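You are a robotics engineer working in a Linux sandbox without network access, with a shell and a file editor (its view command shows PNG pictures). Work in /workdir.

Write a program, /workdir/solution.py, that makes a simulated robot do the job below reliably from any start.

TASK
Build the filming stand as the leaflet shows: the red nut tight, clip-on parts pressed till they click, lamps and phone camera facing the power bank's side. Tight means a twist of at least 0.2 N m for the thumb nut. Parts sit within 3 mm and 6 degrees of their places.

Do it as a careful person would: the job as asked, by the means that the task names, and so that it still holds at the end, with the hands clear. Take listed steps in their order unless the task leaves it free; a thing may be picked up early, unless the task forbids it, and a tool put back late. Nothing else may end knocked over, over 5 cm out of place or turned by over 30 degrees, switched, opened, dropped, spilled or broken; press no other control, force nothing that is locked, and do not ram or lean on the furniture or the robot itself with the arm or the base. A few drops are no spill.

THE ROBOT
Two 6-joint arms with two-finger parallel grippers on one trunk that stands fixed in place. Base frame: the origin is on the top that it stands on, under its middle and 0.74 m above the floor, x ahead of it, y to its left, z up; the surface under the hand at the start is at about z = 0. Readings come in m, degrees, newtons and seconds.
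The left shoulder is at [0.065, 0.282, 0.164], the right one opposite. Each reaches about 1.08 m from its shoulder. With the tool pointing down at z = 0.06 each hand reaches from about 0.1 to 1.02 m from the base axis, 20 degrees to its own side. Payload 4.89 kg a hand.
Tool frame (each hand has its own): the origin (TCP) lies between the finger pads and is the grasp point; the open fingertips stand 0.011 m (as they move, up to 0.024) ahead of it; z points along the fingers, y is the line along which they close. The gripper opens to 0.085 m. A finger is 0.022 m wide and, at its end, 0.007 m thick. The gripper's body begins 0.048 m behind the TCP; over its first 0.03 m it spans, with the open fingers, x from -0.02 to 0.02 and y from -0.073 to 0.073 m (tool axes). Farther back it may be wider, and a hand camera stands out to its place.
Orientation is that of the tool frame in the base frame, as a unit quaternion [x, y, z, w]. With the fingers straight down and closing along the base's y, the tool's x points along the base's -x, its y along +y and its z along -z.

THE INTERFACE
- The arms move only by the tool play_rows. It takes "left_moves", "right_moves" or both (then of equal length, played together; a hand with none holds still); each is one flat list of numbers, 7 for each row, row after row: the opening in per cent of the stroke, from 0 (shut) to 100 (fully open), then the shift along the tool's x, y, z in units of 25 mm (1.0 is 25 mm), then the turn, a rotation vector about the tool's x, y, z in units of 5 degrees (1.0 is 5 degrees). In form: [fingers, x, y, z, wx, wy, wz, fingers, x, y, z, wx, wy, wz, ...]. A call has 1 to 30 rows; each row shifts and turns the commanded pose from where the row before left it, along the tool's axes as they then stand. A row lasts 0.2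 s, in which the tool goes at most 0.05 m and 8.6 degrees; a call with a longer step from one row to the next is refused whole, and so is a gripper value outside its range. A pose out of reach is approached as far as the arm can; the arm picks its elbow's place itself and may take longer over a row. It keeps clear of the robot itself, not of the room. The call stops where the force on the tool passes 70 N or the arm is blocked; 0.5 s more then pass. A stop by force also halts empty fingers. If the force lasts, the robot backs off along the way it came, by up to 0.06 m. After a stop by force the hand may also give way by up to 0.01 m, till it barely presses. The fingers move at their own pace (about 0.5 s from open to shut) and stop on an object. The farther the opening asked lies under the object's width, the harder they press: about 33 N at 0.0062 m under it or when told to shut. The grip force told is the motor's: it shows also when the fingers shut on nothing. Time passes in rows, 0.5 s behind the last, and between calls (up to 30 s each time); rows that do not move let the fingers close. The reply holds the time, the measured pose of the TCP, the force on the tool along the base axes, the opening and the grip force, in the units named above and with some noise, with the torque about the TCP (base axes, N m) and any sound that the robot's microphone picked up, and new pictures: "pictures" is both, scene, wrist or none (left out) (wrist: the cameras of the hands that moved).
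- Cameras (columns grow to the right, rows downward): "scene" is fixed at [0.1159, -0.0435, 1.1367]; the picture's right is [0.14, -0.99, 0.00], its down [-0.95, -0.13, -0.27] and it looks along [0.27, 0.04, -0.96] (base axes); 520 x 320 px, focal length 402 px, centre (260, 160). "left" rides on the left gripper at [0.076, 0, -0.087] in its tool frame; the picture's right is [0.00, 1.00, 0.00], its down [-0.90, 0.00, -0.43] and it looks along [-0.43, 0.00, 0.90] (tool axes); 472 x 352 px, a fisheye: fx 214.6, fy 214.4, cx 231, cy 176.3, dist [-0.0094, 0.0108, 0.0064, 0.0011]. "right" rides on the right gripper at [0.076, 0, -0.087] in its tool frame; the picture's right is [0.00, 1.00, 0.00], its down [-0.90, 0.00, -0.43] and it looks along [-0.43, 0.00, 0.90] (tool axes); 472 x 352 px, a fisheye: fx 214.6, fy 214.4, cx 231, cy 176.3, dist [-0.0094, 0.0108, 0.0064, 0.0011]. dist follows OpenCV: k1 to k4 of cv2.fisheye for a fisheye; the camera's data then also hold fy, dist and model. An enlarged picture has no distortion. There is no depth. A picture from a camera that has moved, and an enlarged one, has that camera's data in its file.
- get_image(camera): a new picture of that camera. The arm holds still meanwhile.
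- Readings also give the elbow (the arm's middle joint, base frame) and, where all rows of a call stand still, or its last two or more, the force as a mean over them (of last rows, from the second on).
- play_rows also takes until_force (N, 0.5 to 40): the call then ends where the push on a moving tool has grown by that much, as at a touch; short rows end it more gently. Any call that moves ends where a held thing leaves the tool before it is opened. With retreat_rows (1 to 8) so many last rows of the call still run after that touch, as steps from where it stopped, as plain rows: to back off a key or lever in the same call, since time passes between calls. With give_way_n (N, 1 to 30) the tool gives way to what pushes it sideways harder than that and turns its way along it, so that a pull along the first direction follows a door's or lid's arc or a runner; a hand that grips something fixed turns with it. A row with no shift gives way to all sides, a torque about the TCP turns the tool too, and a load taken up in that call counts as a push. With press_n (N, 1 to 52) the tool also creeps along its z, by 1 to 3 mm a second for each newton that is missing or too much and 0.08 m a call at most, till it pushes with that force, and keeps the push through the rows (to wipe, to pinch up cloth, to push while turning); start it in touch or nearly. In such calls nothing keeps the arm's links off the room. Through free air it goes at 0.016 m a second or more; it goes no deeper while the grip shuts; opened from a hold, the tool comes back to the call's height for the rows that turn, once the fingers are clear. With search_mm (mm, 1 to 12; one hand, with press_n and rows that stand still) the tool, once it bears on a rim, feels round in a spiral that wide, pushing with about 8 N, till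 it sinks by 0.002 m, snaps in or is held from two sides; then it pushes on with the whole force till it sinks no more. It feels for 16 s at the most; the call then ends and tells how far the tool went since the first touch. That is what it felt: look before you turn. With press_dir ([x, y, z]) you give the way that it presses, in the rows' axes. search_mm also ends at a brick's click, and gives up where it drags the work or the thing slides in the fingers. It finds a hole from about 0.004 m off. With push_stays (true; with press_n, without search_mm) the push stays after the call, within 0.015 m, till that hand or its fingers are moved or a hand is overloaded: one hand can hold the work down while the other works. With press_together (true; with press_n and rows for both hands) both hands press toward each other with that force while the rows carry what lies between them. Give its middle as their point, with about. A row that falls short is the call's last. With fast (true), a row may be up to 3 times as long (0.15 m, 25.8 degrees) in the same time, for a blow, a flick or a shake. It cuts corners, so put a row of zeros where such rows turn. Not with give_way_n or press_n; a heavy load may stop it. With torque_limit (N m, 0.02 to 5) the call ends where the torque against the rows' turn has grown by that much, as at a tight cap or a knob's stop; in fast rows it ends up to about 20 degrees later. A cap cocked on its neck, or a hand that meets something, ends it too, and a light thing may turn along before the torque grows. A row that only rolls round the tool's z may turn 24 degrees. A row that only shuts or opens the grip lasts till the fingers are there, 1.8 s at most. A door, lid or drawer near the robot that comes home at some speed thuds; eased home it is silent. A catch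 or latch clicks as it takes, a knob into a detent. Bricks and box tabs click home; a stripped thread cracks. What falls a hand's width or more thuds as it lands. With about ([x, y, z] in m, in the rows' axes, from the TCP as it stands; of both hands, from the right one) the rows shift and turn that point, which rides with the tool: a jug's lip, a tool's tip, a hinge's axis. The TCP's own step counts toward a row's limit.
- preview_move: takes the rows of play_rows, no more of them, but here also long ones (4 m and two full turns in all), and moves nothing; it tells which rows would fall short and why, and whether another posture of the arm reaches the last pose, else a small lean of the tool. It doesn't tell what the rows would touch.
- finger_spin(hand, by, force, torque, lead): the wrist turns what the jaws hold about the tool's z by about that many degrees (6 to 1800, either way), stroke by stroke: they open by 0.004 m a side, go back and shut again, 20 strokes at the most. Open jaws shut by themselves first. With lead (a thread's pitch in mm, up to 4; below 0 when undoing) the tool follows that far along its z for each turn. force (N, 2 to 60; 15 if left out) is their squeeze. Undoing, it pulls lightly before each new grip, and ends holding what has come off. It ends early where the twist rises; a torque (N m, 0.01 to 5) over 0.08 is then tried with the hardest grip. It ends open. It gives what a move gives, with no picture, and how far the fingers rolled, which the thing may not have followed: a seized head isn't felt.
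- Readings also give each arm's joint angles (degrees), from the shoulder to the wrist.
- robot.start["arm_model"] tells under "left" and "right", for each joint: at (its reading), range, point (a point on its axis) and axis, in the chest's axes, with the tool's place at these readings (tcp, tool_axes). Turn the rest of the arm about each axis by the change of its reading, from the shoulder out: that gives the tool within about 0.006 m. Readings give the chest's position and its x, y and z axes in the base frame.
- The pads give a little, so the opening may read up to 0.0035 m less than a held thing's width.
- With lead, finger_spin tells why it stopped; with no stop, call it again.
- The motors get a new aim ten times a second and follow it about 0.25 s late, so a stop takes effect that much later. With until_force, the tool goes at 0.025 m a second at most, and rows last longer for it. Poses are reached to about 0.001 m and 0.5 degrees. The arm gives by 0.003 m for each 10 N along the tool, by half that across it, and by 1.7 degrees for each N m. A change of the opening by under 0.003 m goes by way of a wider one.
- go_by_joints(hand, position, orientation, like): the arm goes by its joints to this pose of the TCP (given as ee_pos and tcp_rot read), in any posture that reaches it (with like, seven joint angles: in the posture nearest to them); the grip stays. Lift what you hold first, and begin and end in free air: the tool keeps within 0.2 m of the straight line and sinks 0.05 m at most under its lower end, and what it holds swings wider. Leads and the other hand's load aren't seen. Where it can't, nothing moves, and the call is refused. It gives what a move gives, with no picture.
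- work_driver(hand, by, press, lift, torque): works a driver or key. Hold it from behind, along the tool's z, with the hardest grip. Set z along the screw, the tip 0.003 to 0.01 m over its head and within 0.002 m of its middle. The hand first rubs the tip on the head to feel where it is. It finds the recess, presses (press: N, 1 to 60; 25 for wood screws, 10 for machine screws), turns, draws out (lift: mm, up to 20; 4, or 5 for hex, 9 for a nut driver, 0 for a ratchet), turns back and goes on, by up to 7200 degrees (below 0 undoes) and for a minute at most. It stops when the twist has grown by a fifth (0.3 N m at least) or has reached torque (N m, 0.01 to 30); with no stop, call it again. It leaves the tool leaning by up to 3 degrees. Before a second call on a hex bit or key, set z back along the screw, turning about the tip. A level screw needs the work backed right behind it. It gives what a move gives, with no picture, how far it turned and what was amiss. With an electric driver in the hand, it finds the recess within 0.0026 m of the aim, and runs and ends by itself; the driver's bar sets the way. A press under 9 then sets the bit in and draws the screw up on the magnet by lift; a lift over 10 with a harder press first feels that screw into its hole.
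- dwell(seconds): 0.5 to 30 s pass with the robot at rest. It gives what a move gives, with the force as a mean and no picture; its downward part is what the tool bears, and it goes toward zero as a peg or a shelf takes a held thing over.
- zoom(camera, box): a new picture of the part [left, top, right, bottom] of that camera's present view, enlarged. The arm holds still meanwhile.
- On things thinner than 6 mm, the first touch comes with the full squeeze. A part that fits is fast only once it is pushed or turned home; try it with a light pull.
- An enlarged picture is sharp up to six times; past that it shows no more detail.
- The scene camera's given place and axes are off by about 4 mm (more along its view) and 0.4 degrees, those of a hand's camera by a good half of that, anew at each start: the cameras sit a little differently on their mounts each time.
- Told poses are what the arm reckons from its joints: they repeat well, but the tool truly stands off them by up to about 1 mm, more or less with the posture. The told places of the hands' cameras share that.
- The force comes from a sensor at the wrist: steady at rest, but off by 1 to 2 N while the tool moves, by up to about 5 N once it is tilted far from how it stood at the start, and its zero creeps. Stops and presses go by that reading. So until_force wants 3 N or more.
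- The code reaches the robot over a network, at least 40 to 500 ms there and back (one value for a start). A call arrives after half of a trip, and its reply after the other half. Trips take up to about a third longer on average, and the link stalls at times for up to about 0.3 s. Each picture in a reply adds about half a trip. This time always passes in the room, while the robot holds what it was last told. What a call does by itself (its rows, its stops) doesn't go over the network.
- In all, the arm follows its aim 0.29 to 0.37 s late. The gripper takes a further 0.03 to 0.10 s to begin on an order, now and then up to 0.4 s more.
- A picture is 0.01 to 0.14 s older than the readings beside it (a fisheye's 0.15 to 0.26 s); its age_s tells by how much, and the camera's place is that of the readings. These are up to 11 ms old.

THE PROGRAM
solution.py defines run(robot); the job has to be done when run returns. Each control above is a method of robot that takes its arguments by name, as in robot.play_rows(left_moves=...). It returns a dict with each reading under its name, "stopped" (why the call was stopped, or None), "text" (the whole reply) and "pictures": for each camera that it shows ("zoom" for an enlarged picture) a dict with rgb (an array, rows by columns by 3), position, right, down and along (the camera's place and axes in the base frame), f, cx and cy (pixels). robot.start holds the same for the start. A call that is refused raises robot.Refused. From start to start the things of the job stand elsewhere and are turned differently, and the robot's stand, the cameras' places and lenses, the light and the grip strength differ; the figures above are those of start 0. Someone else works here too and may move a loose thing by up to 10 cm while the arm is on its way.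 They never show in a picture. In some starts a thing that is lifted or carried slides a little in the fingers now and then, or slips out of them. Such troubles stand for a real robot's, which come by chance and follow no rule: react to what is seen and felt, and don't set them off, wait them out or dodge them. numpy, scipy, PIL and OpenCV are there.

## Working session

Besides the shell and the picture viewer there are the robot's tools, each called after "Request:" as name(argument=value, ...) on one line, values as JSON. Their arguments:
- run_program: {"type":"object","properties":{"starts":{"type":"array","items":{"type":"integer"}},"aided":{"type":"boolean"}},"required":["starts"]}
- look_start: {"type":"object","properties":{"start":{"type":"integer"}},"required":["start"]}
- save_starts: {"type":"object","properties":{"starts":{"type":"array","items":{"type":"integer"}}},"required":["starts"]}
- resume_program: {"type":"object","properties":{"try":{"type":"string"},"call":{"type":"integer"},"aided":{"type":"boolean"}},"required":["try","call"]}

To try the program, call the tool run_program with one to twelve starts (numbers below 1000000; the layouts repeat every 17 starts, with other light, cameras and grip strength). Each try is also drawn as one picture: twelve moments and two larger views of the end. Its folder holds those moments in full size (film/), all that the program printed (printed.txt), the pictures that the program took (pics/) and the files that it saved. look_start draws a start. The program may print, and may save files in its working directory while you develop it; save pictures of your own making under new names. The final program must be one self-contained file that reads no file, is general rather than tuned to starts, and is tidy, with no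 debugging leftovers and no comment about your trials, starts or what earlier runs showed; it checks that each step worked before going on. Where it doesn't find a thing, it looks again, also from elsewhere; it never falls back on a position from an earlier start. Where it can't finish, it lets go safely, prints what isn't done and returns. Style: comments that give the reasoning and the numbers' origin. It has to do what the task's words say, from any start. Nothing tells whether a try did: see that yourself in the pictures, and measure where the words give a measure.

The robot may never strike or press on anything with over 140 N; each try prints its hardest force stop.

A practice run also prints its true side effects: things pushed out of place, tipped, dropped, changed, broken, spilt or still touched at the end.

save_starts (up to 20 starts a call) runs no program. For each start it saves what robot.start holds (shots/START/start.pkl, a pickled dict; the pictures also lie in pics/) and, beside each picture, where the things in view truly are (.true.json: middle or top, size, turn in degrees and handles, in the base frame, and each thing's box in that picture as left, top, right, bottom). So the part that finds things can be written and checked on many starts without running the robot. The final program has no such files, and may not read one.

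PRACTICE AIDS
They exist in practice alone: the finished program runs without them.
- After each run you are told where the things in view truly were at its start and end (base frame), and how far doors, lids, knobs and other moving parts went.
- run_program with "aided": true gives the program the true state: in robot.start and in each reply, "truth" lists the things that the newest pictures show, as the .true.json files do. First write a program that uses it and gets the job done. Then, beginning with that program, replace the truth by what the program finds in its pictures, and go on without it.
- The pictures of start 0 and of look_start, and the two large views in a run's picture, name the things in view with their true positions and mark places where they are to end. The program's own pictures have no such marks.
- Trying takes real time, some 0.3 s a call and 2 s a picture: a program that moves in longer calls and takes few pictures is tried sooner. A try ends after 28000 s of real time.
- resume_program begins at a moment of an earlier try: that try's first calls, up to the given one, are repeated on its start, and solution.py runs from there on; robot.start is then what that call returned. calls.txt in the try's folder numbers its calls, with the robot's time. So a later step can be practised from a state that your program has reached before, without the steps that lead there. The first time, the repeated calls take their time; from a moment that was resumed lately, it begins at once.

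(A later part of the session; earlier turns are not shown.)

```bash
cd /workdir; cat dev/p9_scout.py | head -c 29500
```

```text
# ----------------------------------------------------------------------------
# Looking for things and measuring them
# ----------------------------------------------------------------------------

FOUND = 0.24  # the merit from which a find counts: true ones get 0.3 to 0.8, look-alikes under 0.2
SHARP = 0.4   # the same for the support of a fit in a close-up
# Large things first, since what they hide and what they explain helps with the small ones
SEARCH_ORDER = ("leaflet", "foot", "bar", "block", "bar rest", "left lamp", "right lamp", "cradle", "microphone",
                "power bank", "nut", "windshield", "phone", "blue filter", "orange filter", "column")
# Six patches that cover the table, each small enough for one undistorted picture
TILES = [np.array([(x + a * 0.18, y + b * 0.2, 0.03) for a in (-1, 0, 1) for b in (-1, 0, 1)])
         for x in (0.19, 0.53) for y in (-0.37, 0, 0.37)]


def square(centre, half):
    """The part of the table within so much of a point."""
    return (*np.maximum(centre[:2] - half, TABLE[:2]), *np.minimum(centre[:2] + half, TABLE[2:]))


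def is_level(T):
    return abs(T[2, :3]).max() > np.cos(2 * DEG)


def surpassed(fit, rivals, margin):
    """The best of the rivals if its merit is higher by this margin, or else the fit itself."""
    best = max(rivals, key=lambda rival: rival.merit)
    return best if best.merit > fit.merit + margin else fit


class Scout:
    """Keeps the room's things where the hand cameras show them."""

    def __init__(self, room):
        self.room, self.eyes = room, Eyes(room)
        self.decoys = collections.defaultdict(list)  # for each thing, where it was wrongly taken to be

    @staticmethod
    def lookout(at):
        """A tool pose there whose camera faces the middle of the table."""
        return tool_down(at, 0, np.arctan2(0.38 - at[0], 0.55) - 10 * DEG)

    def overview(self, unsure):
        """Pictures of the table: by each hand of its own side, and by both of the whole.
        The unsure arms first look at their fingertips again, now against another background."""
        room, views = self.room, []
        homes = {arm: self.lookout(room.pose_by_base(arm, arm.q[0], 0.42, 0.44, 0)[:3, 3])
                 for arm in room.arms.values()}
        for arm, home in homes.items():
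            arm.go([raised(arm.T, max(0, 0.40 - arm.T[2, 3])), home])
            room.least_swing[arm] = min(room.least_swing[arm], arm.q[0] - 2 * DEG)
            if arm in unsure:
                self.eyes.calibrate(arm)
        for arm in homes:
            views += [self.eyes.close_up(arm.hand, tile, 0) for tile in TILES if tile[4, 1] * arm.linkage.base[1] >= 0]
        for arm, spot in zip(homes, ((0.28, 0.04, 0.42), (0.49, -0.02, 0.44))):
            if self.visit(arm, self.lookout(spot)):
                views += [self.eyes.close_up(arm.hand, tile, 0) for tile in TILES]
                self.visit(arm, homes[arm])
        return views

    def survey(self):
        room = self.room
        unsure = [arm for arm in room.arms.values() if not self.eyes.calibrate(arm)]
        views = self.overview(unsure)
        for name in SEARCH_ORDER:
            self.spot(room.things[name], views, self.whereabouts(room.things[name]))
        for name in ("column", "foot", "block", *STEPS):
            if room.things[name].missing:
                self.find(room.things[name])
            room.least_swing = {}
        # The bar lies on its rest, and may hide nearly all of it.
        bar, rest = room.things["bar"], room.things["bar rest"]
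        if rest.missing or shape_gap(rest.shape, rest.T, bar.points) > 0.008:
            room.shift(rest, flat(*bar.centre[:2], 0, yaw_of(bar.T)))

    def whereabouts(self, thing):
        """The area in which a thing is looked for first: the flat parts stand in the
        block, the bar's rest by the bar."""
        beside = self.room.things["bar" if thing.kind == "bar rest" else "block"]
        if beside.missing or thing.kind not in ("bar rest", *THIN):
            return TABLE
        return square(beside.centre, beside.shape.reach)

    def visit(self, arm, T):
        """Go to a place to look from, if there is a clear way."""
        if self.room.gap(arm, self.room.posture(arm, T), self.room.standing()) < TRAVEL_GAP:
            return False
        try:
            self.room.travel(arm, T)
        except NoWay:
            return False
        return True

    def spot(self, thing, views, area, fallen=False):
        """Search an area of these pictures for a thing that stands as it did at first
        or, if it may have fallen, anyhow."""
        if not views:
            return False
        whole, others = self.room.whole(thing), self.room.around(*self.room.family(thing))
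        ways = [RESTS.get(thing.kind, [np.eye(4)])] + [None] * fallen
        _, merit, T = max((locate(whole, views, others, area, rests, self.decoys[thing]) for rests in ways),
                          key=lambda find: find[0])
        # A round part that lies is gripped along its y, so that is set level.
        if thing.shape.round.all() and abs(T[2, 2]) < 0.9:
            T = T @ flat(0, 0, 0, np.arctan2(T[2, 1], T[2, 0]))
        if merit >= FOUND:
            self.room.shift(thing, T)
        return merit >= FOUND

    def circle(self, centre, half):
        """Pictures of all within so much of a point, from up to three sides."""
        patch = centre + half * np.array([(a, b, 0) for a in (-1, 0, 1) for b in (-1, 0, 1)])
        arms = sorted(self.room.arms.values(), key=lambda arm: (arm.load is not None, -centre[1] * arm.linkage.base[1]))
        views, heights = [], 0.1 + 0.8 * half + np.array([0, 0.07, 0.14])
        for side in (0, 120, -120):
            for arm, height, turn in itertools.product(arms, heights, (0, 40, -40)):
                if self.visit(arm, flat(*centre, (side + turn) * DEG) @ tool_down((-0.055, 0, height), 0, 15 * DEG)):
                    views.append(self.eyes.close_up(arm.hand, patch, 0))
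                    break
        return views

    def find(self, thing):
        """Look for a missing thing: about its last place first, then all over the table. What
        is found is looked at again from closer by, which tells how it lies and that it is no look-alike."""
        centres, fallen = [tile[4] for tile in TILES], thing.name in STEPS
        if thing.T is not None:
            last = np.array((*thing.centre[:2], 0.03))
            centres = [last] + sorted(centres, key=lambda centre: np.linalg.norm(centre - last))
        for centre in centres:
            views = self.circle(centre, 0.17)
            if self.spot(thing, views, square(centre, 0.24), fallen):
                views += self.circle(thing.centre, min(thing.shape.reach + 0.03, 0.15))
                if self.spot(thing, views, square(thing.centre, 0.02), fallen):
                    return self.review(thing, views)
                self.give_up(thing)
        raise Hopeless(f"the {thing.name} is nowhere to be seen")

    def give_up(self, thing):
        """Note that a thing isn't as it was taken to be."""
        thing.missing = True
        self.decoys[thing].append(thing.centre)

    def review(self, cause, views):
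        """A falling part may have knocked others near it aside; note where these pictures show them."""
        for thing in self.room.things.values():
            loose = not (thing.host or thing.missing or thing is cause or thing.name == "foot")
            if loose and np.linalg.norm(thing.centre - cause.centre) < 0.12 + cause.shape.reach + thing.shape.reach:
                fit = settle(thing, thing.T, views, self.room.around(thing), not is_level(thing.T))
                if fit.seen > 0.5 and fit.score * likeness(thing.shape, fit.T, views, self.room.around(thing)) < FOUND:
                    self.spot(thing, views, square(thing.centre, 0.15), fallen=thing.name in STEPS)

    def look(self, arm, thing, focus, *shifts):
        """Close-ups of a thing about a point of it, with room for these shifts: of a
        large one a wide and a narrow one."""
        distance = np.linalg.norm(thing.points - focus, axis=1)
        parts = [thing.points[distance < reach] for reach in ((0.13, 0.035) if thing.shape.reach > 0.09 else (0.13,))]
        return [self.eyes.close_up(arm.hand, np.vstack([points + shift for shift in (0, *shifts)])) for points in parts]

    def fit(self, thing, views, start=None, **spans):
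        """Fit a thing to pictures, within these spans of the start or else of
        its noted pose, along and about the level axes that lie along the thing."""
        start, searched = thing.T if start is None else start, 3
        if thing.shape.round.all() and abs(start[2, 2]) > 0.9:
            searched -= "rz" in list(spans)[:searched]
            spans.pop("rz", None)
        noted = self.room.things[thing.name]
        others = self.room.around(*([thing] if thing is noted else self.room.family(noted)))
        axes = pose(apply(start, thing.shape.centre), (0, 0, yaw_of(start)))
        return Fit(thing.shape, start, views, freedoms(axes, **spans), others, searched)

    def refit_base(self, thing, views):
        """Set right the pose of a thing or, if it is mounted, that of the bar or the foot with all
        that is on it, whose many edges rule out mix-ups. False if these pictures don't show it there."""
        base = self.room.base(thing)
        whole = self.room.whole(base)
        spans = dict(x=0.006, y=0.006, rz=min(0.006 / whole.shape.reach, 12 * DEG), z=0.0005)
        if base.kind == "bar":  # it may lie askew on its rest, and has some play on the column
            spans.update(rz=4 * DEG, z=0.002, rx=3 * DEG, ry=1 * DEG)
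        elif not is_level(base.T):
            spans.update(z=0.0015, rx=3 * DEG, ry=3 * DEG)
        fit = self.fit(whole, views, **spans)
        # The search may stick at a shadow's edge, or overlook a thin part's short
        # ends; so it is begun again round about.
        level = flat(0, 0, 0, yaw_of(base.T))[:3, :2]
        shifts = np.array([(0, 0), (2, 0), (-2, 0), (4, 0), (-4, 0), (0, 3), (0, -3)]) @ level.T
        again = [self.fit(whole, views, moved(base.T, shift * MM), **dict(spans, x=0.002, y=0.002)) for shift in shifts]
        fit = surpassed(fit, again + [self.fit(whole, views, fit.T, **spans)], 0.05)
        if base.name in STEPS and not base.host:  # From afar, one that has fallen looks much the same either way up.
            turned = [fit.T @ pose(whole.shape.centre, np.pi * axis) @ pose(-whole.shape.centre) for axis in np.eye(3)]
            fit = surpassed(fit, [self.fit(whole, views, T, **spans) for T in turned], 0.12)
        if fit.support >= SHARP:
            self.room.shift(base, fit.T)
        return fit.support >= SHARP

    def confirm(self, arm, thing, focus=None):
        """Set a standing thing's pose right by a close look; False if it isn't there."""
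        base = self.room.base(thing)
        views = self.look(arm, self.room.whole(base), thing.centre if focus is None else focus)
        if not self.refit_base(thing, views):
            return False
        if base is not thing:
            fit = self.fit(thing, views[-1:], x=0.0015, y=0.0015, rz=2 * DEG, z=0.0003)
            if fit.support >= SHARP:
                self.room.shift(thing, fit.T)
        return True

    def height_over_seat(self, thing, arm):
        """How far over its noted place a mounted part is seen, or None if it isn't seen there. A glance
        by the arm, if one is given, can only tell that all is well; else it is looked at from round about."""
        def measure(views, heights):
            self.refit_base(thing, views)
            fits = [self.fit(thing, views, start=raised(thing.T, height), z=0.002,
                             x=0.0015, y=0.0015, rx=2 * DEG, ry=2 * DEG, rz=2 * DEG)
                    for height in heights]
            fit = max(fits, key=lambda fit: fit.merit)
            off = apply(fit.T, thing.shape.centre) - thing.centre
            lined_up = np.hypot(*off[:2]) < 0.003 and apart(fit.T, thing.T)[1] < 5 * DEG
            return off[2] if fit.seen > 0.3 and fit.score > 0.5 and lined_up else None

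        height = measure(self.look(arm, thing, thing.centre), [0]) if arm else None
        if height is None or height > 1.5 * MM:
            views = self.circle(thing.centre, thing.shape.reach + 0.02)
            height = measure(views, np.arange(0, STEPS[thing.name].depth, 0.004)) if views else None
        return height

    def look_in_hand(self, arm):
        """Note how the held part sits; False if it can't be made out.

        One picture tells distance badly (1 to 2 mm). So the part is taken to have slid only along the line in which
        its weight pulls, by up to the pads' length, unless a hold that is off sideways or turned fits far better."""
        thing, others, pivot = arm.load, self.room.around(arm.load), arm.T[:3, 3]
        if thing.kind in THIN and arm.width < 0.01:  # It is seen edge on, which tells nothing; touch has to.
            return True
        axes = arm.T @ pose(turn=(0, np.arctan2(-arm.T[2, 0], 0.05 - arm.T[2, 2]), 0))
        down = axes[:3, 2]

        def best(starts, searched, **spans):
            fits = [Fit(thing.shape, T, views,
                        freedoms(moved(axes, apply(T, thing.shape.centre) - pivot), **spans), others, searched)
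                    for T in starts]
            return max(((fit.merit * min(1, fit.seen / 0.25), fit.T) for fit in fits), key=lambda pair: pair[0])

        # The narrower picture is the sharper one, and nearly always does. A true hold
        # gets 0.6 to 0.95, a false one under 0.6.
        for shifts in ((0, 0.015), (-0.03, 0.03)):
            views = self.look(arm, thing, thing.centre, *np.outer(shifts, down))
            slides = [moved(thing.T, slide * down) for slide in np.arange(shifts[0] - 0.01, 0.036, 0.005)]
            merit, T = best(slides, 1, z=0.003, x=0.5 * MM, y=0.4 * MM, ry=0.3 * DEG)
            if merit >= 0.6:
                break
        if merit < 0.72:
            turns = [pose(pivot, turn * DEG * axes[:3, 1]) @ pose(-pivot) @ thing.T for turn in (0, 20, -20, 45, -45)]
            free = best([T] + turns * (merit < 0.55), 4, x=0.008, z=0.008,
                        ry=12 * DEG, y=0.6 * MM, rx=0.5 * DEG, rz=0.5 * DEG)
            merit, T = free if free[0] > max(merit + 0.18, 0.6) else (merit, T)
        if merit >= 0.5:
            arm.hold, thing.T = inv(arm.T) @ T, T
        return merit >= 0.5
```

```bash
cd /workdir; sed -n 1,300p dev/q2_build.py | head -c 29500
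```

```text
# ----------------------------------------------------------------------------
# Building the stand
# ----------------------------------------------------------------------------

ABOVE = 0.025    # a part is brought this far over its seat's rim for the last look
PITCH = 0.00125  # the stud's thread is M8; six turns take the nut down by 7.6 mm
TIGHT = 0.25     # N m: a quarter more than asked, and about what the pads can hold
TIGHT_ENOUGH = 0.22  # what is asked, and the sensor's noise
DRAG = 0.8 * DEG  # tightening the nut drags the bar round by so much within its play
OVERSHOOT = 0.012  # a part that has sunk so far past its seat has missed it
TRIES = 12
# The sockets' 1 mm chamfers catch a part within 1.4 mm; these shifts (mm) cover all up to 4 mm.
PECKS = [(0, 1.2), (0, -1.2), (1.8, 0), (-1.8, 0), (1.5, 2.2), (-1.5, -2.2), (1.5, -2.2), (-1.5, 2.2),
         (3.4, 0.6), (-3.4, -0.6), (0, 3.4), (0, -3.4)]


class Builder:
    def __init__(self, robot):
        self.robot, self.room = robot, Room(robot)
        self.scout, self.things = Scout(self.room), self.room.things
        self.faults = []  # what could not be done as asked
        self.twist = 0.0  # the most that the nut has taken

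    def seat(self, thing):
        """Where a part belongs; its host need not be in place yet."""
        step = STEPS[thing.name]
        host = self.things[step.host]
        ahead = flat(0, 0, 0, DRAG * (thing.name == "bar"))
        return (host.T if host.host or host.name == "foot" else self.seat(host)) @ ahead @ pose(step.place)

    def perch(self, thing):
        """How far over its seat a part is if it is engaged with that, or else None."""
        seat = self.seat(thing)
        off = thing.centre - apply(seat, thing.shape.centre)
        lined_up = np.hypot(*off[:2]) < 0.006 and min(apart(S, thing.T)[1] for S in likenesses(thing, seat)) < 17 * DEG
        return off[2] if lined_up and -0.005 < off[2] < STEPS[thing.name].depth - 1.2 * MM else None

    def clicks(self, since=-1):
        """How many catches are shut, by what was heard: each snaps shut and pops
        open. Or the most that were shut at once since so many sounds had been heard."""
        return np.cumsum([0] + [(sound == "snap") - (sound == "pop") for sound in self.room.sounds])[since:].max()

    def catches(self):
        """How many should be shut."""
        return sum(step.clips for name, step in STEPS.items() if self.things[name].host)

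    # ---- Taking a part, changing the grip on it and putting it down

    def to_seat(self, thing):
        lift = STEPS[thing.name].depth + ABOVE
        return lambda arm, G, width: berths(self.room, arm, thing, self.seat(thing), G, width, lift)

    def direct(self, thing, source, most=np.inf):
        """Plans from a pose to the part's seat, with grips that cost no more than
        the most. The wrist can only spin a nut that it holds upright."""
        choices = [grip for grip in grips(thing.kind) if grip.cost <= (0 if thing.kind == "nut" else most)]
        return plans(self.room, thing, source, choices, self.to_seat(thing))

    def spots(self, thing, rest=np.eye(4)):
        bar = self.things["bar"]
        return free_spots(self.room, thing, apply(self.seat(bar), bar.skin), rest)

    def handovers(self, arm, thing, G, width, any_grip):
        """Ways to pass a part on to a grip with which the other hand can mount it, or else to any."""
        def serves(grip):
            return any_grip or self.to_seat(thing)(self.room.other(arm), grip.G, grip.width)

        return relays(self.room, arm, thing, G, width, serves)

    def ways(self, thing, direct):
        """Plans to pick a part up: to take it straight to its seat, to stand it
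        on the open table first, or to pass it on to the other hand."""
        def to_table(arm, G, width):
            return next(filter(None, (berths(self.room, arm, thing, spot, G, width, LIFT) for spot in spots)), [])

        def to_hand(arm, G, width, any_grip):
            found = itertools.islice(self.handovers(arm, thing, G, width, any_grip), 1)
            return [(0, T, arm.linkage.joints(T @ G)) for _, T, _ in found]

        yield from itertools.islice(self.direct(thing, thing.T, 5), 8 * direct)
        choices, spots = grips(thing.kind) + pinches(thing), [] if thing.kind in THIN else self.spots(thing)[:72:3]
        yield from itertools.islice(plans(self.room, thing, thing.T, choices, to_table), 12)
        yield from itertools.islice(self.direct(thing, thing.T), 12 * direct)
        for any_grip in (False, True):
            yield from itertools.islice(plans(self.room, thing, thing.T, choices,
                                              functools.partial(to_hand, any_grip=any_grip)), 6)

    def take(self, thing, direct=True):
        """Pick a part up, and return the arm that holds it."""
        tried = []
        for arm, grip, A, B in self.ways(thing, direct):
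            # Where there was no way, there is none close by either.
            if any(one is arm and (np.array(apart(T, A @ grip.G)) < (0.004, 5 * DEG)).all() for one, T in tried):
                continue
            tried.append((arm, A @ grip.G))
            arm.set_fingers(opened(grip.width))
            # The other arm makes way now, if possible for the whole course, which spares the load a detour.
            ends = [backed(S @ grip.G, d) for d in (0, STAND_OFF) for S in (A, B)]
            if not self.room.make_way(arm, ends + (self.room.sweep(arm, *ends[2:]) or []), 2 * ARM_GAP):
                self.room.make_way(arm, ends, 2 * ARM_GAP)
            try:
                self.room.travel(arm, backed(A @ grip.G, STAND_OFF), then=[A @ grip.G])
            except NoWay:
                continue
            thing.T = A
            if not self.scout.confirm(arm, thing):
                self.scout.give_up(thing)
                raise Trouble(f"the {thing.name} is no longer where it was")
            if apart(A, thing.T)[1] > 30 * DEG or access(self.room, arm, thing, thing.T, grip.G, grip.width, LIFT) < 0:
                raise Trouble(f"the {thing.name} stands otherwise than was planned for")
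            self.grasp(arm, thing, grip)
            if self.perch(thing) is None:  # A part that is fast on the stand would lift that out of the foot.
                arm.go([raised(arm.aim, LIFT)], step=0.005)
            return arm
        self.shove(thing)
        raise Trouble(f"the {thing.name} had to be pushed to where a hand can get at it")

    def shove(self, thing):
        for arm, start, shift in itertools.islice(shoves(self.room, thing), 8):
            arm.set_fingers(0)
            try:
                self.room.travel(arm, backed(start, STAND_OFF), then=[start, moved(start, shift)])
            except NoWay:
                continue
            if not arm.follow([start], until_force=5) or apart(arm.T, start)[0] < 0.002:
                arm.follow([moved(arm.aim, shift)], step=0.005, until_force=10)
            thing.T, thing.missing = moved(thing.T, arm.T[:3, 3] - start[:3, 3]), True
            arm.go([backed(arm.T, 0.04)], step=0.01)
            return
        raise Hopeless(f"no hand can get at the {thing.name}")

    def grasp(self, arm, thing, grip):
        """Go from the stand-off to the part and grip it."""
        at = thing.T @ grip.G
        # A filter that lies flat shows the pads less edge than the tool may stand off, so
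        # their tips are set to bear on the table.
        goal = raised(at, -0.0015 * (np.ptp(thing.points[:, 2]) < 0.005))
        arm.home_in(backed(goal, 0.04), (0, 0, 0), 0.6 * MM)
        if arm.follow([arm.aim @ inv(arm.T) @ goal], until_force=5) and apart(arm.T, goal)[0] > 1.5 * MM:
            arm.go([backed(arm.T, STAND_OFF)])
            raise self.miss(thing, grip, f"the fingers met something on the way to the {thing.name}")
        # They press their hardest at 6.2 mm under the width. Shutting on after a miss
        # would drive their tips into the table.
        arm.set_fingers(grip.width - 0.0065 if grip.width > 0.01 else 0)
        arm.come_to_rest()
        width = arm.opening
        if abs(width - grip.width) > min(0.002, grip.width / 2):
            self.let_go(arm, grip.width)
            raise self.miss(thing, grip, f"the fingers closed to {width / MM:.0f} mm at the {thing.name}")
        arm.set_fingers(0)
        # The pads have centred the part and squared it up.
        off = apply(inv(arm.T), at[:3, 3]) * (1, 0, 1)
        arm.load, arm.hold, arm.width, arm.tries = thing, pose(off) @ inv(grip.G), width, 2 * grip.firm

    @staticmethod
    def miss(thing, grip, why):
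        """Note that a grip has failed, so that the part is looked for and another kind of pinch preferred."""
        thing.missing = True
        thing.misses.append((grip.width, (thing.T @ grip.G)[2, 2]))
        return Trouble(why)

    @staticmethod
    def let_go(arm, width, back=STAND_OFF):
        arm.load = None
        arm.set_fingers(opened(width))
        arm.go([backed(arm.aim, back)], step=0.015)

    def reachable(self, arm, goal, lift):
        """The poses like the goal to which the hand can bring its load, the easiest first."""
        found = berths(self.room, arm, arm.load, goal, inv(arm.hold), arm.width, lift)
        found.sort(key=lambda berth: berth[0] + np.abs(berth[2] - arm.q).max())
        return (S for _, S, _ in found if roomy(self.room, arm, S @ inv(arm.hold), arm.width))

    def put_down(self, arm, rest=np.eye(4)):
        """Set the held part on the open table as in the rest pose, if possible where
        a plain grip leads on to its seat. False if there is no way."""
        thing, spots = arm.load, self.spots(arm.load, rest)[:72:3]
        goals = [(spot, S) for spot in spots for S in itertools.islice(self.reachable(arm, spot, LIFT), 1)]
        handy = (goal for goal in goals if any(True for _ in self.direct(thing, goal[0], 1)))
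        for spot, S in itertools.islice(itertools.chain(handy, goals), 6):
            try:
                self.room.travel(arm, raised(S @ inv(arm.hold), LIFT), then=[S @ inv(arm.hold)])
            except NoWay:
                continue
            self.scout.look_in_hand(arm)
            arm.go([raised(S @ inv(arm.hold), 0.008)], step=0.01, until_force=5)
            arm.push(0.02, 3.5)
            self.let_go(arm, arm.width)
            thing.T = moved(spot, (thing.centre - apply(spot, thing.shape.centre)) * (1, 1, 0))
            return True
        return False

    def lay_down(self, arm):
        """Set the held part down on whichever face comes lowest with the fingers pointing down."""
        rest = laid_level(arm.load, tool_down((0, 0, -1)) @ arm.hold)
        return self.put_down(arm, moved(rest, -apply(rest, arm.load.shape.centre) * (1, 1, 0)))

    def hand_over(self, arm):
        """Pass the held part on to the other hand; False if there is no way."""
        thing, other = arm.load, self.room.other(arm)
        ways = [itertools.islice(self.handovers(arm, thing, inv(arm.hold), arm.width, any_grip), 6)
                for any_grip in (False, True)]
        for grip, T, S in itertools.chain(*ways):
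            other.set_fingers(opened(grip.width))
            try:
                self.room.travel(arm, T @ inv(arm.hold))
                self.room.travel(other, backed(S @ grip.G, WELL_BACK))
            except NoWay:
                continue
            if other.snag([backed(S @ grip.G, d) for d in (STAND_OFF, 0)]):
                continue
            self.scout.look_in_hand(arm)
            arm.hold = arm.hold @ inv(T) @ S
            thing.T = arm.T @ arm.hold
            other.go([backed(thing.T @ grip.G, STAND_OFF)], step=0.015)
            # The two arms' reckonings differ by up to 2 mm; the taker's own view settles that.
            free = freedoms(other.T, x=0.006, y=0.003, z=0.001)
            fit = Fit(thing.shape, thing.T, self.scout.look(other, thing, thing.centre), free, self.room.around(thing))
            thing.T = fit.T if fit.support >= SHARP else thing.T
            try:
                self.grasp(other, thing, grip)
            except Trouble:
                other.go([backed(other.aim, WELL_BACK - STAND_OFF)], step=0.015)
                thing.missing = False
                arm.come_to_rest()
                raise
            self.let_go(arm, arm.width, WELL_BACK)
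            other.come_to_rest()
            return True
        return False

    def unload(self, arm):
        """Let the held part down by feel just as it hangs: on the open table or, failing that, where the hand is."""
        thing, posture = arm.load, self.room.posture(arm)
        lowest = np.vstack([posture.hand, posture.cargo])[:, 2].min()
        for spot in self.spots(thing)[:72:6]:
            if self.scout.visit(arm, moved(arm.T, (*(spot[:3, 3] - thing.centre)[:2], 0.05 - lowest))):
                break
        arm.follow([raised(arm.aim, -0.4)], step=0.002, until_force=4)
        self.let_go(arm, arm.width)
        thing.missing = True
        return True

    def set_down(self, arm):
        return arm.load.kind not in THIN and self.put_down(arm) or self.lay_down(arm) or self.unload(arm)

    def regrip(self, arm):
        """Give up a grip that is no good for mounting, for a better one if possible."""
        self.scout.look_in_hand(arm)
        if not (arm.load.kind not in THIN and self.put_down(arm) or self.hand_over(arm) or self.lay_down(arm)):
            self.unload(arm)

    # ---- Mounting a part

    def vantages(self, arm, over):
        """Poses beside the one over the seat from which the camera sees the seat past
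        the held part, and from which the hand can slide across."""
        room, thing, things = self.room, arm.load, self.room.standing()
        host, _, depth, _ = STEPS[thing.name]
        seat = apply(self.seat(thing), [(0, 0, depth * k) for k in (0.5, 1)])
        across = unit(over[:3, 1] * (1, 1, 0))
        away = unit(np.cross(across, (0, 0, 1)))
        for back, side in ((25, 0), (0, 40), (0, -40), (45, 0), (25, 55), (25, -55), (0, 20), (0, -20), (0, 0)):
            T = moved(over, (back * away + side * across) * MM)
            in_view = [(thing.shape, T @ arm.hold),
                       (gripper(round(arm.width / MM))[0], T)] + room.standing(self.things[host])
            eye = apply(T, self.scout.eyes.in_tool[arm.hand][:3, 3])
            if (abs(side) + back < 25 or not hidden(eye, seat, in_view, 0.002).any()) and all(
                    room.gap(arm, room.posture(arm, between(T, over, s)), things) > 0.003 for s in (0, 0.5)):
                yield T

    def offer(self, arm, turn):
        """Bring the held part just over its seat, by a close look at both.
        Returns the tool's pose at which the part is home."""
        thing = arm.load
        host, depth = self.things[STEPS[thing.name].host], STEPS[thing.name].depth

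        def home():
            return self.seat(thing) @ turn @ inv(arm.hold)

        looks = 0
        for T in itertools.islice(self.vantages(arm, raised(home(), depth + ABOVE)), 4):
            try:
                self.room.travel(arm, T, then=[raised(home(), depth), home()])
            except NoWay:
                continue
            looks += 1
            mouth = apply(self.seat(thing), (0, 0, 0.7 * depth))
            if self.scout.look_in_hand(arm) and self.scout.confirm(arm, host, mouth):
                arm.go([raised(home(), depth + ABOVE)], step=0.01, settle=1)
                if not arm.follow([raised(home(), depth + 0.005)], step=0.002, until_force=4):
                    arm.home_in(raised(home(), depth + 0.005), arm.hold[:3, 3], 0.3 * MM)
                    return home()
                # It has touched the rim early, so it has slid down in the fingers.
                arm.hold = inv(arm.T) @ raised(thing.T, home()[2, 3] + depth - arm.T[2, 3])
                arm.go([raised(arm.aim, ABOVE)], step=0.005)
                raise Trouble(f"the {thing.name} hangs lower than it seemed to")
        if not looks:
            raise NoWay(f"there is no clear way to the place of the {thing.name}")
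        self.things["foot"].missing = True
```

```bash
cd /workdir; sed -n 300,560p dev/q2_build.py | head -c 29500
```

```text
        self.things["foot"].missing = True
        raise Trouble(f"the {thing.name} and its place can't be made out")

    def sink(self, arm, floor, due):
        """Let the hand down towards this height till so many catches are shut or it bears
        firmly, and ease off. Returns the height that was left, which is none after the click.

        A sideways push of a few newtons on the bar springs the column's catch, so the hand
        gives way to it between steps, by a little less than the arm's own 0.15 mm a newton."""
        arm.follow([arm.aim], settle=2)
        rest, touch, since = arm.force, 1.0, len(self.room.sounds)
        for _ in range(80):
            left, felt = arm.T[2, 3] - floor, arm.force - rest
            # Should the column's catch have sprung meanwhile, the count stays short;
            # then a click near home is the part's.
            clicking = left < 0.004 and due < np.inf
            clicked = self.clicks(since) >= due or clicking and "snap" in self.room.sounds[since:]
            if clicked or felt[2] > (16 if clicking else 7) or left < -OVERSHOOT:  # The catches take 3 to 8 N.
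                break
            aside = moved(arm.aim, felt * (1, 1, 0) * 0.12 * MM * (np.hypot(*felt[:2]) > 1))
            if felt[2] > 2.5 or left < 0.003 or abs(left - touch) < 0.0015:
                arm.follow([raised(aside, -0.5 * MM)], settle=3)
            elif arm.follow([raised(aside, -min(0.007, left - 0.002))], step=0.5 * MM, settle=3, until_force=3.5):
                touch = arm.T[2, 3] - floor
                arm.follow([arm.aim], settle=2)
        arm.follow([raised(arm.aim, 0.25 * MM * max(felt[2] - 1, 0))])
        return 0.0 if clicked or self.clicks(since) >= due else left

    def insert(self, arm, floor):
        """Lower the part into its seat, where the tool is at this height, and press it till it clicks if it
        clips on. Where it lands on the rim it is lifted and tried a little to the side. Returns the height left."""
        thing, step, aim = arm.load, STEPS[arm.load.name], arm.aim
        due = max(self.clicks(), self.catches()) + 1 if step.clips else np.inf
        # Home is nearer than half way to the lowest ledge, that of the power bank's pocket or the column's boss.
        # The nut sinks by 2.4 mm onto the stud's tip, and has to be turned from
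        # there. Thin parts drop in by themselves.
        near = {"nut": step.depth - 1.2 * MM, "power bank": 0.0035, "bar": 0.0035}.get(thing.name, step.depth / 3)
        near = min(step.depth - 0.003, 0.03) if thing.kind in THIN else near
        left = self.sink(arm, floor, due)
        if not -OVERSHOOT < left < near:  # It may have slid since the last look.
            hold = arm.hold
            self.scout.look_in_hand(arm)
            slid = (arm.T @ hold)[2, 3] - thing.T[2, 3]
            floor, left = floor + slid, left - slid
            if slid < -0.003:
                left = self.sink(arm, floor, due)
        pecks = list(PECKS)
        while left >= near and pecks:
            if thing.kind in THIN and self.in_slot(arm):
                return left
            arm.go([raised(arm.aim, floor + step.depth + 0.005 - arm.T[2, 3])], step=0.003)
            arm.follow([moved(raised(aim, arm.aim[2, 3] - aim[2, 3]), thing.T[:3, :2] @ pecks.pop(0) * MM)])
            left = self.sink(arm, floor, due)
        if left >= near or left < -OVERSHOOT and thing.kind not in THIN:
            arm.go([raised(arm.aim, step.depth + ABOVE - min(left, 0))], step=0.005)
            raise Trouble(f"the {thing.name} stopped {left / MM:+.0f} mm from its seat")
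        return left

    @staticmethod
    def in_slot(arm):
        """Whether a thin part that stopped early is home all the same, having slid down in the fingers. Lifted a
        little and wagged across by 1.5 mm each way, it then meets its slot's walls with about 2 N each."""
        aim, across, forces = raised(arm.aim, 0.002), arm.load.T[:3, 1], []
        for way in (0, 1, -1, 0):
            arm.follow([moved(aim, way * 0.0015 * across)], settle=3)
            forces.append(arm.force @ across)
        return forces[2] - forces[1] > 2.5

    def press(self, thing, due):
        """Push a mounted part home with the shut fingertips, on top of whatever sits on it."""
        room, found = self.room, []
        points = room.whole(thing).points
        top = (*thing.T[:2, 3], points[np.hypot(*(points - thing.T[:3, 3])[:, :2].T) < 0.008, 2].max())
        for arm, yaw, tilt in itertools.product(room.arms.values(), range(0, 360, 30), (0, 20, -20)):
            at = tool_down(top, yaw * DEG, tilt * DEG) @ pose((-0.011 * np.sign(tilt), 0, -fingertip(0)))
            postures = [Posture(arm, raised(at, h), 0) for h in (0.004, 0.012, 0.05)]
            gaps = [room.gap(arm, posture, room.standing()) for posture in postures]
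            if min(gaps) > 0.002:
                effort = np.abs(postures[0].q - arm.q).max() + abs(tilt) / 10 - min(gaps[1:]) / MM
                found.append((effort, arm, at))
        for _, arm, at in sorted(found, key=lambda way: way[0])[:12]:
            arm.set_fingers(0)
            if self.scout.visit(arm, raised(at, 0.05)):
                if not arm.follow([raised(at, 0.012)], step=0.005, until_force=5):
                    self.sink(arm, at[2, 3], due)
                arm.go([raised(arm.aim, 0.05)], step=0.01)
                return

    def secure(self, suspects):
        """If a catch has not been heard to shut, or has sprung, press these parts in turn."""
        for thing in suspects:
            if self.clicks() < self.catches() and thing.host and STEPS[thing.name].clips:
                self.press(thing, self.clicks() + 1)
        return self.clicks() >= self.catches()

    def screw_down(self, arm, home):
        """Run the nut down in strokes of the wrist and tighten it. Returns the twist that it took."""
        arm.load, start, turns, twist = None, arm.T[:3, 3], 0.0, 0.0
        # Opened by more than 2.5 mm a side, the fingers' corners would catch the cradle's rail.
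        opening = 0.032

        def leeway():
            return np.array(arm.reply[arm.hand + " joints allow a turn about the tool's z of"]) * DEG

        def grip_anew(back):
            """Returns the sensor's zero, as read with the fingers open."""
            # The commanded pose drifts by about 1 mm a stroke; the nut's place follows from the turns.
            arm.set_fingers(opening)
            arm.roll(back, 23 * DEG)
            place = (*start[:2], max(start[2] - turns * PITCH, home[2, 3]))
            arm.follow([moved(arm.aim, place - arm.T[:3, 3])], settle=2)
            zero = arm.twist
            arm.set_fingers(0)
            return zero

        def tighten():
            zero, most = grip_anew(min(leeway().max() - 150 * DEG, -DEG)), 0.0
            for k in range(30):
                arm.roll(2 * DEG, 2 * DEG)
                most = max(most, arm.twist - zero)
                if most > TIGHT or k > 8 and most < 0.05:  # the latter: the nut still runs free
                    return most
            # A weak grip rides over the nut's ten corners; a brisk turn gives it less time to.
            return TIGHT if arm.roll(76 * DEG, 8 * DEG, torque_limit=TIGHT) and most > TIGHT / 2 else most

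        while turns < 14 and twist < TIGHT_ENOUGH:
            before = arm.q[5]
            stopped = arm.roll(leeway().max() - 10 * DEG, 14 * DEG, PITCH, torque_limit=0.08)
            turns += max(abs(arm.q[5] - before) / (2 * np.pi), 0.2 * bool(stopped and turns > 6))
            twist = tighten() if stopped else 0.0
            if twist < TIGHT_ENOUGH:
                grip_anew(leeway().min() + 10 * DEG)
        # The twist turns the column by its play of 2 degrees and out of its catch in the foot.
        arm.roll(-2.5 * DEG, 2.5 * DEG)
        arm.push(0.006, 7)
        arm.set_fingers(opening)
        return twist

    def line_up(self, arm):
        """Bring the held part over its seat. Returns the tool's pose at which
        the part is home, or None if it can't be mounted with this grip."""
        thing, height = arm.load, self.perch(arm.load)
        off_axis = np.hypot(*arm.hold[:2, 3]) > MM or abs(arm.hold[2, 2]) < np.cos(5 * DEG)
        if not arm.tries or thing.kind == "nut" and off_axis and height is None:
            return None
        arm.tries -= 1
        if height is not None:
            return raised(arm.T, -height)
        for S in itertools.islice(self.reachable(arm, self.seat(thing), STEPS[thing.name].depth + ABOVE), 3):
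            try:
                return self.offer(arm, inv(self.seat(thing)) @ S)
            except NoWay:
                continue
        return None

    def install(self, arm, home):
        """Mount the part that is held over its seat, let go, and see that it stays there."""
        thing = arm.load
        left = self.insert(arm, home[2, 3])
        if thing.kind == "nut":
            self.room.make_way(arm, [home @ flat(0, 0, 0, a) for a in np.arange(0, 360, 30) * DEG])
            left, self.twist = 0.0, self.screw_down(arm, home)
        self.let_go(arm, arm.width)
        self.check(thing, arm if abs(left) < 0.002 else None)

    def check(self, thing, arm=None):
        """Press what hasn't clicked, and see that the part is in its place; by a
        glance first, if an arm stands over it."""
        thing.T, thing.host = self.seat(thing), self.things[STEPS[thing.name].host]
        self.secure([self.things["column"], thing])
        height = self.scout.height_over_seat(thing, arm)
        if height is None:
            thing.host, thing.missing = None, True
            raise Trouble(f"the {thing.name} isn't seen in its place")
        if not self.is_home(thing, height):
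            thing.host, thing.T = None, raised(thing.T, height)
            raise Trouble(f"the {thing.name} isn't fast, and stands {height / MM:.0f} mm over its seat")

    def is_home(self, thing, height):
        """Within the 3 mm that are allowed, less the 0.5 mm that a look may be off."""
        return height is not None and height < 0.0025 and (thing.kind != "nut" or self.twist > TIGHT_ENOUGH)

    def holder(self):
        return next((arm for arm in self.room.arms.values() if arm.load), None)

    def persist(self, thing, action):
        """Try an action on a part till it returns True, looking anew for what went missing."""
        for _ in range(TRIES):
            try:
                for other in (self.things["foot"], thing):
                    if other.missing:
                        self.scout.find(other)
                if action():
                    return
            except Hopeless:
                raise
            except Trouble as trouble:
                print(f"Trying again: {trouble}.")
        raise Trouble(f"{TRIES} tries at the {thing.name} failed")

    def mount(self, thing):
        def action():
            if not self.holder():
                if self.is_home(thing, self.perch(thing)):
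                    self.check(thing)
                    return True
                self.secure([self.things["column"]])
            arm = self.holder() or self.take(thing)
            home = self.line_up(arm)
            if home is None:
                self.regrip(arm)
            else:
                self.install(arm, home)
            return thing.host is not None

        self.persist(thing, action)

    def move_aside(self, thing):
        self.persist(thing, lambda: self.set_down(self.holder() or self.take(thing, direct=False)))

    def hemmed_in(self):
        """The loose parts that the stand, once it has grown, would leave no fair grip on."""
        loose = [self.things[name] for name in STEPS if not self.things[name].host]
        places, seats, found = [t.T for t in loose], [self.seat(t) for t in loose], []
        for thing, seat in zip(loose, seats):
            near = shape_gap(thing.shape, thing.T, self.things["bar"].points * (1, 1, 0), within=0.15) < 0.15
            after_bar = self.things["bar"] in loose[:loose.index(thing)]
            if near and after_bar and not any(True for _ in self.direct(thing, thing.T, 2)):
                found.append(thing)
            thing.T = seat
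        for thing, place in zip(loose, places):
            thing.T = place
        return [thing for thing in found if thing.kind not in THIN]

    def build(self):
        self.scout.survey()
        for name in STEPS:
            if name == "bar":
                for thing in self.hemmed_in():
                    self.move_aside(thing)
            if not self.things[name].host:
                self.mount(self.things[name])
        if not self.secure([self.things[name] for name in STEPS]):
            self.faults.append("not every catch was heard to shut")

    def stand_clear(self, arm):
        """Set down whatever the hand still holds, and take it away."""
        if arm.load:
            self.set_down(arm)
        self.room.park(arm)


def run(robot):
    builder = Builder(robot)
    for task in (builder.build, *(functools.partial(builder.stand_clear, arm) for arm in builder.room.arms.values())):
        try:
            task()
        except (Trouble, robot.Refused) as trouble:
            builder.faults.append(str(trouble))
    left = [f"the {name} isn't mounted" for name in STEPS if not builder.things[name].host]
    print("Not done: " + "; ".join(builder.faults + left) + "." if builder.faults or left else "The stand is built.")
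```

```bash
cd /workdir; cat dev/q1_plan.py | head -c 29500
```

```text
# ----------------------------------------------------------------------------
# Choosing a hand and a grip
# ----------------------------------------------------------------------------

# For each part, the best first: the direction of the closing line (0: along the part's y),
# the width there and the place (x, y, the fingers' lowest height) of the grip, in mm. The
# heights leave 2 mm or more over the rim, rail or walls that stand round the mounted part.
GRIPS = {
    "power bank": [(0, 44, (x, 0, 9)) for x in (0, 15, -15)],
    "column": [(0, 36, (0, 0, 98)), (0, 20, (0, 0, 60))],
    "bar": [(0, 56, (x, 0, z)) for x, z in ((0, 1.5), (0, 3), (0, 4.5), (18, 1.5), (-18, 1.5))],
    "nut": [(0, 27, (0, 0, 4.5))],
    "microphone": [(0, 16, (0, 0, 42))],
    "cradle": [(0, 20, (x, 0, 14)) for x in (0, 14, -14)] + [(90, 72, (0, 0, 14))],
    "lamp": [(90, 54, (0, 0, 38)), (0, 26, (0, 0, 44))],
    "windshield": [(0, 32, (0, 0, 8))],
    "blue filter": [(0, 3, (0, 0, 53))],
    "orange filter": [(0, 3, (0, 0, 53))],
    "phone": [(0, 8, (x, 0, 36)) for x in (0, 16, -16)],
}
# In how many turns about its z a part is the same; the round ones are tried every 30 degrees.
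TURNS = {"power bank": 2, "column": 4, "nut": 12, "microphone": 12, "cradle": 2, "windshield": 12,
         "blue filter": 2, "orange filter": 2}
REVERSIBLE = ("nut", "blue filter", "orange filter")  # the same upside down
WELL_BACK = 0.12  # this far behind their grips, two hands that share a part are free of each other
STAND_OFF = 0.07  # this far behind the grip, the hand's camera looks straight at the part
LIFT = 0.03       # takes a part out of the block's 18 mm deep slots


def opened(width):
    """The opening for a part of this width: 6 mm a side to spare, many times a close look's
    error; half of that at the bar, which may lie askew with one edge on the table."""
    return width + (0.006 if width > 0.055 else 0.012)


class Grip:
    """A way to hold a part. G is the tool's pose in the part's frame; only a firm grip serves to mount it."""

    def __init__(self, G, width, cost, firm):
        self.G, self.width, self.cost, self.firm = G, width, cost, firm

    def fits(self, shape):
        """Whether nothing but the pads touches the part."""
        return shape_gap(shape, inv(self.G), gripper(round(self.width / MM) + 3)[1]) > MM


@functools.cache
def grips(kind):
    """The firm grips on a part, the plainest first."""
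    found = []
    for rank, (heading, width, place) in enumerate(GRIPS[kind]):
        for flip, tilt in itertools.product((0,) if kind in TURNS else (0, 180), range(-90, 91, 15)):
            # The grip's place is 8 mm up the pads; tilted, their 11 mm wide corner hangs lowest.
            middle = (np.array(place) + (0, 0, 8 * np.cos(tilt * DEG) + 11 * abs(np.sin(tilt * DEG)))) * MM
            G = tool_down(middle, (heading + flip) * DEG, tilt * DEG) @ pose((0, 0, 8 * MM - fingertip(width * MM)))
            found.append(Grip(G, width * MM, rank + abs(tilt) / 15, True))
    return sorted((grip for grip in found if grip.fits(SHAPES[kind])), key=lambda grip: grip.cost)


def pinches(thing):
    """Grips from above on a part as it lies, the surest first. Their cost
    weighs the part's leverage on the pads against the length that these touch."""
    skin = thing.shape.skin(0.0015)
    middle, up, found = skin.mean(0), thing.T[2, :3], []
    height = apply(thing.T, middle)[2] - max(apply(thing.T, skin)[:, 2].min(), 0)  # over what it lies on
    for axis, angle, way in itertools.product(range(3), np.arange(0, 360, 15) * DEG, (1, -1)):
        y, z = way * np.eye(3)[axis], np.cos(angle) * np.eye(3)[axis - 1] + np.sin(angle) * np.eye(3)[axis - 2]
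        if abs(up @ y) > 0.75 or up @ z > -0.45:
            continue
        R = np.array([np.cross(y, z), y, z]).T
        local = (skin - middle) @ R
        for side, back in itertools.product((0, 0.009, -0.009, 0.018, -0.018, 0.03, -0.03), (0, 0.005, 0.011, 0.02)):
            between_pads = local[abs(local[:, 0] - side) < 0.011]
            if not len(between_pads):
                continue
            # The fingertips go 10 mm past the part's middle, or till their corners nearly touch the ground.
            reach = abs(between_pads[:, 1]).max() + 0.0135
            floor = height + side * (up @ R[:, 0]) - abs(up @ R)[:2] @ (0.011, reach)
            tip = min(0.01, (floor - 0.3 * MM) / -(up @ z)) - back
            held = between_pads[(between_pads[:, 2] < tip) & (between_pads[:, 2] > tip - 0.0375)]
            if not len(held):
                continue
            low, high = held[:, 1].min(), held[:, 1].max()
            faces = [held[abs(held[:, 1] - level) < 0.6 * MM][:, ::2] for level in (low, high)]
            start = np.max([face.min(0) for face in faces], axis=0)
            end = np.min([face.max(0) for face in faces], axis=0)
            length, bite = np.linalg.norm(end - start), tip - start[1]
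            if 0.002 < high - low < STROKE - 0.008 and (end - start).min() > -MM and length > 0.005 and bite > 0.002:
                G = pose(middle + R @ (side, (low + high) / 2, tip - fingertip(high - low)),
                         Rotation.from_matrix(R).as_rotvec())
                cost = (np.linalg.norm(start + end) / 2 + 0.015) / length + 0.004 / bite + 2 * abs(up @ y) + 1 + up @ z
                cost += 1.5 * sum(abs(width - high + low) < 0.003 and abs(steep - up @ z) < 0.05
                                  for width, steep in thing.misses)
                found.append(Grip(G, high - low, cost, False))
    return sorted((grip for grip in found if grip.fits(thing.shape)), key=lambda grip: grip.cost)


def likenesses(thing, T):
    """The poses in which a thing looks and fits as it does at T."""
    count = TURNS.get(thing.kind, 1)
    poses = [T @ flat(0, 0, 0, 2 * np.pi * k / count) for k in range(count)]
    if thing.kind in REVERSIBLE:
        poses += [S @ pose(2 * thing.shape.centre, (np.pi, 0, 0)) for S in poses]
    return poses


def backed(T, by):
    return T @ pose((0, 0, -by))


def access(room, arm, thing, T, G, width, lift):
    """The least gap round the hand when it comes to the thing at T (or leaves it) along
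    the fingers, and when it lifts it (or lowers it) by so much. G is the tool's pose on it."""
    at, others, least = T @ G, room.standing(thing), 0.01
    if at[2, 2] > 0.4:
        return -1.0
    stages = [(backed(at, d), opened(width), others + [(thing.shape, T)]) for d in (0, STAND_OFF, 0.015, 0.04)]
    stages += [(raised(at, h), width, others) for h in (0, lift, lift / 2)]
    for tool, opening, things in stages:
        least = min(least, room.gap(arm, Posture(arm, tool, opening), things))
        if least < 0.8 * MM:
            return -1.0
    # From there the part has to get away, straight up or back along the fingers.
    ways = [[move(raised(at, lift), d) for d in (0.03, 0.06)] for move in (raised, backed)]
    free = any(all(room.gap(arm, Posture(arm, tool, width, thing, inv(G)), others) > 0.002 for tool in way)
               for way in ways)
    return least if free else -1.0


def berths(room, arm, thing, T, G, width, lift, alike=True):
    """T and those of the poses like it at which the hand has access to the thing, as (effort, pose, joints).
    Room round the fingers counts most, then a posture well within the joints' ranges."""
    found = []
    for S in likenesses(thing, T) if alike else [T]:
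        gap = access(room, arm, thing, S, G, width, lift)
        if gap > 0:
            q = arm.linkage.joints(S @ G)
            found.append((abs(q[5]) / 2 + 1.5 * abs(q[0]) - gap / MM, S, q))
    return found


def roomy(room, arm, tool, width):
    """Whether the robot's body and the other arm leave room for a grip with the tool at this pose."""
    postures = [Posture(arm, backed(tool, d), opened(width)) for d in (0, STAND_OFF)]
    return room.has_room(arm, postures) and room.allows(arm, tool)


def plans(room, thing, source, choices, onward):
    """Ways to take a thing from a pose with one of the chosen grips, the best first: (arm, grip, its
    pose at the source, at the goal). onward(arm, G, width) gives the berths at the goal."""
    known = {}

    def has_room(arm, grip, T):
        key = arm, grip, T.tobytes()
        if key not in known:
            known[key] = roomy(room, arm, T @ grip.G, grip.width)
        return known[key]

    for _, group in itertools.groupby(choices, key=lambda grip: grip.cost):
        found = []
        for grip, arm in itertools.product(group, room.arms.values()):
            starts = berths(room, arm, thing, source, grip.G, grip.width, LIFT, grip.firm)
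            ends = onward(arm, grip.G, grip.width) if starts else []
            found += [(a + b + np.abs(qa - qb).max(), arm, grip, A, B)
                      for (a, A, qa), (b, B, qb) in itertools.product(starts, ends)]
        for _, arm, grip, A, B in sorted(found, key=lambda plan: plan[0]):
            if has_room(arm, grip, A) and has_room(arm, grip, B):
                known[arm, grip, A.tobytes()] = False  # each way to grip it is given once
                yield arm, grip, A, B


def free_spots(room, thing, keep_clear, rest=np.eye(4)):
    """Poses on the open table for a thing that stands as in the rest pose, the
    roomiest first. keep_clear holds points that will be taken later."""
    points = np.vstack([keep_clear] + [t.points for t in room.things.values() if not t.missing and t is not thing])
    points = points[::3] * (1, 1, 0) + (0, 0, 0.002)
    found = []
    for x, y in itertools.product(np.arange(0.24, 0.57, 0.04), np.arange(-0.44, 0.45, 0.04)):
        for yaw in np.arange(0, 360 / (TURNS.get(thing.kind, 1) if rest[2, 2] > 0.9 else 1), 45):
            T = flat(x, y, 0, yaw * DEG) @ rest
            found.append((shape_gap(thing.shape, T, points, within=0.09) - 0.03 * np.hypot(x - 0.42, y), T))
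    return [T for merit, T in sorted(found, key=lambda pair: -pair[0]) if merit > 0.01]


def shoves(room, thing):
    """Ways to push a part with the shut fingertips to where it has more room: (arm,
    the tool's pose behind it, the shift)."""
    others, points, found = room.standing(thing), thing.points, []
    shadow = np.vstack([apply(T, shape.skin(0.01)) for shape, T in others + POST[:1]])[:, :2]
    for angle, length in itertools.product(np.arange(0, 360, 15) * DEG, (0.05, 0.09)):
        way = np.array([np.cos(angle), np.sin(angle), 0])
        end = points[::5, :2] + length * way[:2]
        if (end > (0.12, -0.5)).all() and (end < (0.6, 0.5)).all():
            blocked = any(shape_gap(shape, T, points + way * s * length + (0, 0, 0.004), within=MM) < -MM
                          for shape, T in others for s in (0.2, 0.5, 1))
            bases = min(np.linalg.norm(end - arm.linkage.base[:2], axis=1).min() - 0.14 for arm in room.arms.values())
            found.append((min(cdist(end, shadow).min(), bases, 0.04) - 0.05 * length - blocked, way, length))
    for _, way, length in sorted(found, key=lambda shove: -shove[0])[:16]:
        for tilt, yaw, arm in itertools.product((0, 30, -30, 55, -55), range(0, 180, 30), room.arms.values()):
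            heading = np.arctan2(way[1], way[0]) + yaw * DEG
            at = tool_down((*thing.centre[:2], 0), heading, tilt * DEG) @ pose((0, 0, -fingertip(0)))
            at = raised(at, points[:, 2].min() + 0.7 * MM - apply(at, gripper(0)[1])[:, 2].min())
            behind = (moved(at, -way * d) for d in np.arange(0.01, 0.2, 0.004))
            start = next(T for T in behind if shape_gap(gripper(0)[0], T, points, within=0.004) > 0.003)
            stages = [(backed(start, d), others + [(thing.shape, thing.T)]) for d in (0, 0.02, STAND_OFF)]
            stages += [(backed(moved(start, way * s * length), d), others) for s, d in ((0.5, 0), (1, 0), (1, 0.03))]
            if all(room.gap(arm, Posture(arm, T, 0), things) > 0.8 * MM for T, things in stages):
                yield arm, start, way * length
                break


def hands_gap(A, a, B, b):
    """The gap between two grippers at these poses and openings; their cameras count as balls."""
    (shape_a, points_a), (shape_b, points_b) = gripper(round(a / MM)), gripper(round(b / MM))
    cameras = np.linalg.norm(apply(A, (0.08, 0, -0.1)) - apply(B, (0.08, 0, -0.1))) - 0.07
    return min(cameras, shape_gap(shape_a, A, apply(B, points_b), within=0.01),
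               shape_gap(shape_b, B, apply(A, points_a), within=0.01))


def meetings(room, arm, thing, G, width, H, width_there):
    """Poses in mid-air at which this hand can hold a thing at G and the other one
    at H, the lowest and easiest first."""
    other, things, dice, found = room.other(arm), room.standing(thing), np.random.default_rng(2), []
    for turn, at in zip(Rotation.random(1500, dice).as_rotvec(),
                        dice.uniform((0.25, -0.3, 0.08), (0.56, 0.3, 0.4), (1500, 3))):
        T = pose(at, turn) @ pose(-thing.shape.centre)
        if max((T @ G)[2, 2], (T @ H)[2, 2]) < 0.4:
            a = arm.linkage.joints(T @ G)
            b = None if a is None else other.linkage.joints(T @ H)
            if b is not None:  # A wrist that is nearly stretched out turns fast.
                found.append((10 * at[2] + sum(np.cos(q[4]) ** 4 + abs(q[5]) / 4 for q in (a, b)), T))
    for _, T in sorted(found, key=lambda pair: pair[0]):
        givers = [Posture(arm, backed(T @ G, d), opened(width), thing if d == 0 else None, inv(G))
                  for d in (0, WELL_BACK)]
        takers = [Posture(other, backed(T @ H, d), opened(width_there), thing if d == 0 else None, inv(H))
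                  for d in (0, WELL_BACK)]
        if all(room.gap(one, posture, things) > TRAVEL_GAP + 0.005
               for one, pair in ((arm, givers), (other, takers)) for posture in pair):
            gaps = [ball_gap(a[0].balls, part)
                    for a, b in ((givers, takers), (takers, givers)) for part in (b[0].links, b[1].balls)]
            if min(gaps) > 2 * ARM_GAP:
                yield T


def relays(room, arm, thing, G, width, serves):
    """Ways for the other hand to take over a thing that this one holds at G, with a firm grip that serves:
    (that grip, the thing's pose at the meeting, the pose like that one to which the grip applies)."""
    for grip in grips(thing.kind):
        for like in likenesses(thing, np.eye(4)):
            H = like @ grip.G
            stages = [(G, width, backed(H, d), opened(grip.width)) for d in (0, 0.02, 0.045, STAND_OFF)]
            stages += [(backed(G, d), opened(width), H, grip.width) for d in (0, 0.02, 0.045)]
            if all(hands_gap(*stage) > 2 * MM for stage in stages):
                if not serves(grip):
                    break
                for T in itertools.islice(meetings(room, arm, thing, G, width, H, grip.width), 3):
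                    yield grip, T, T @ like
```

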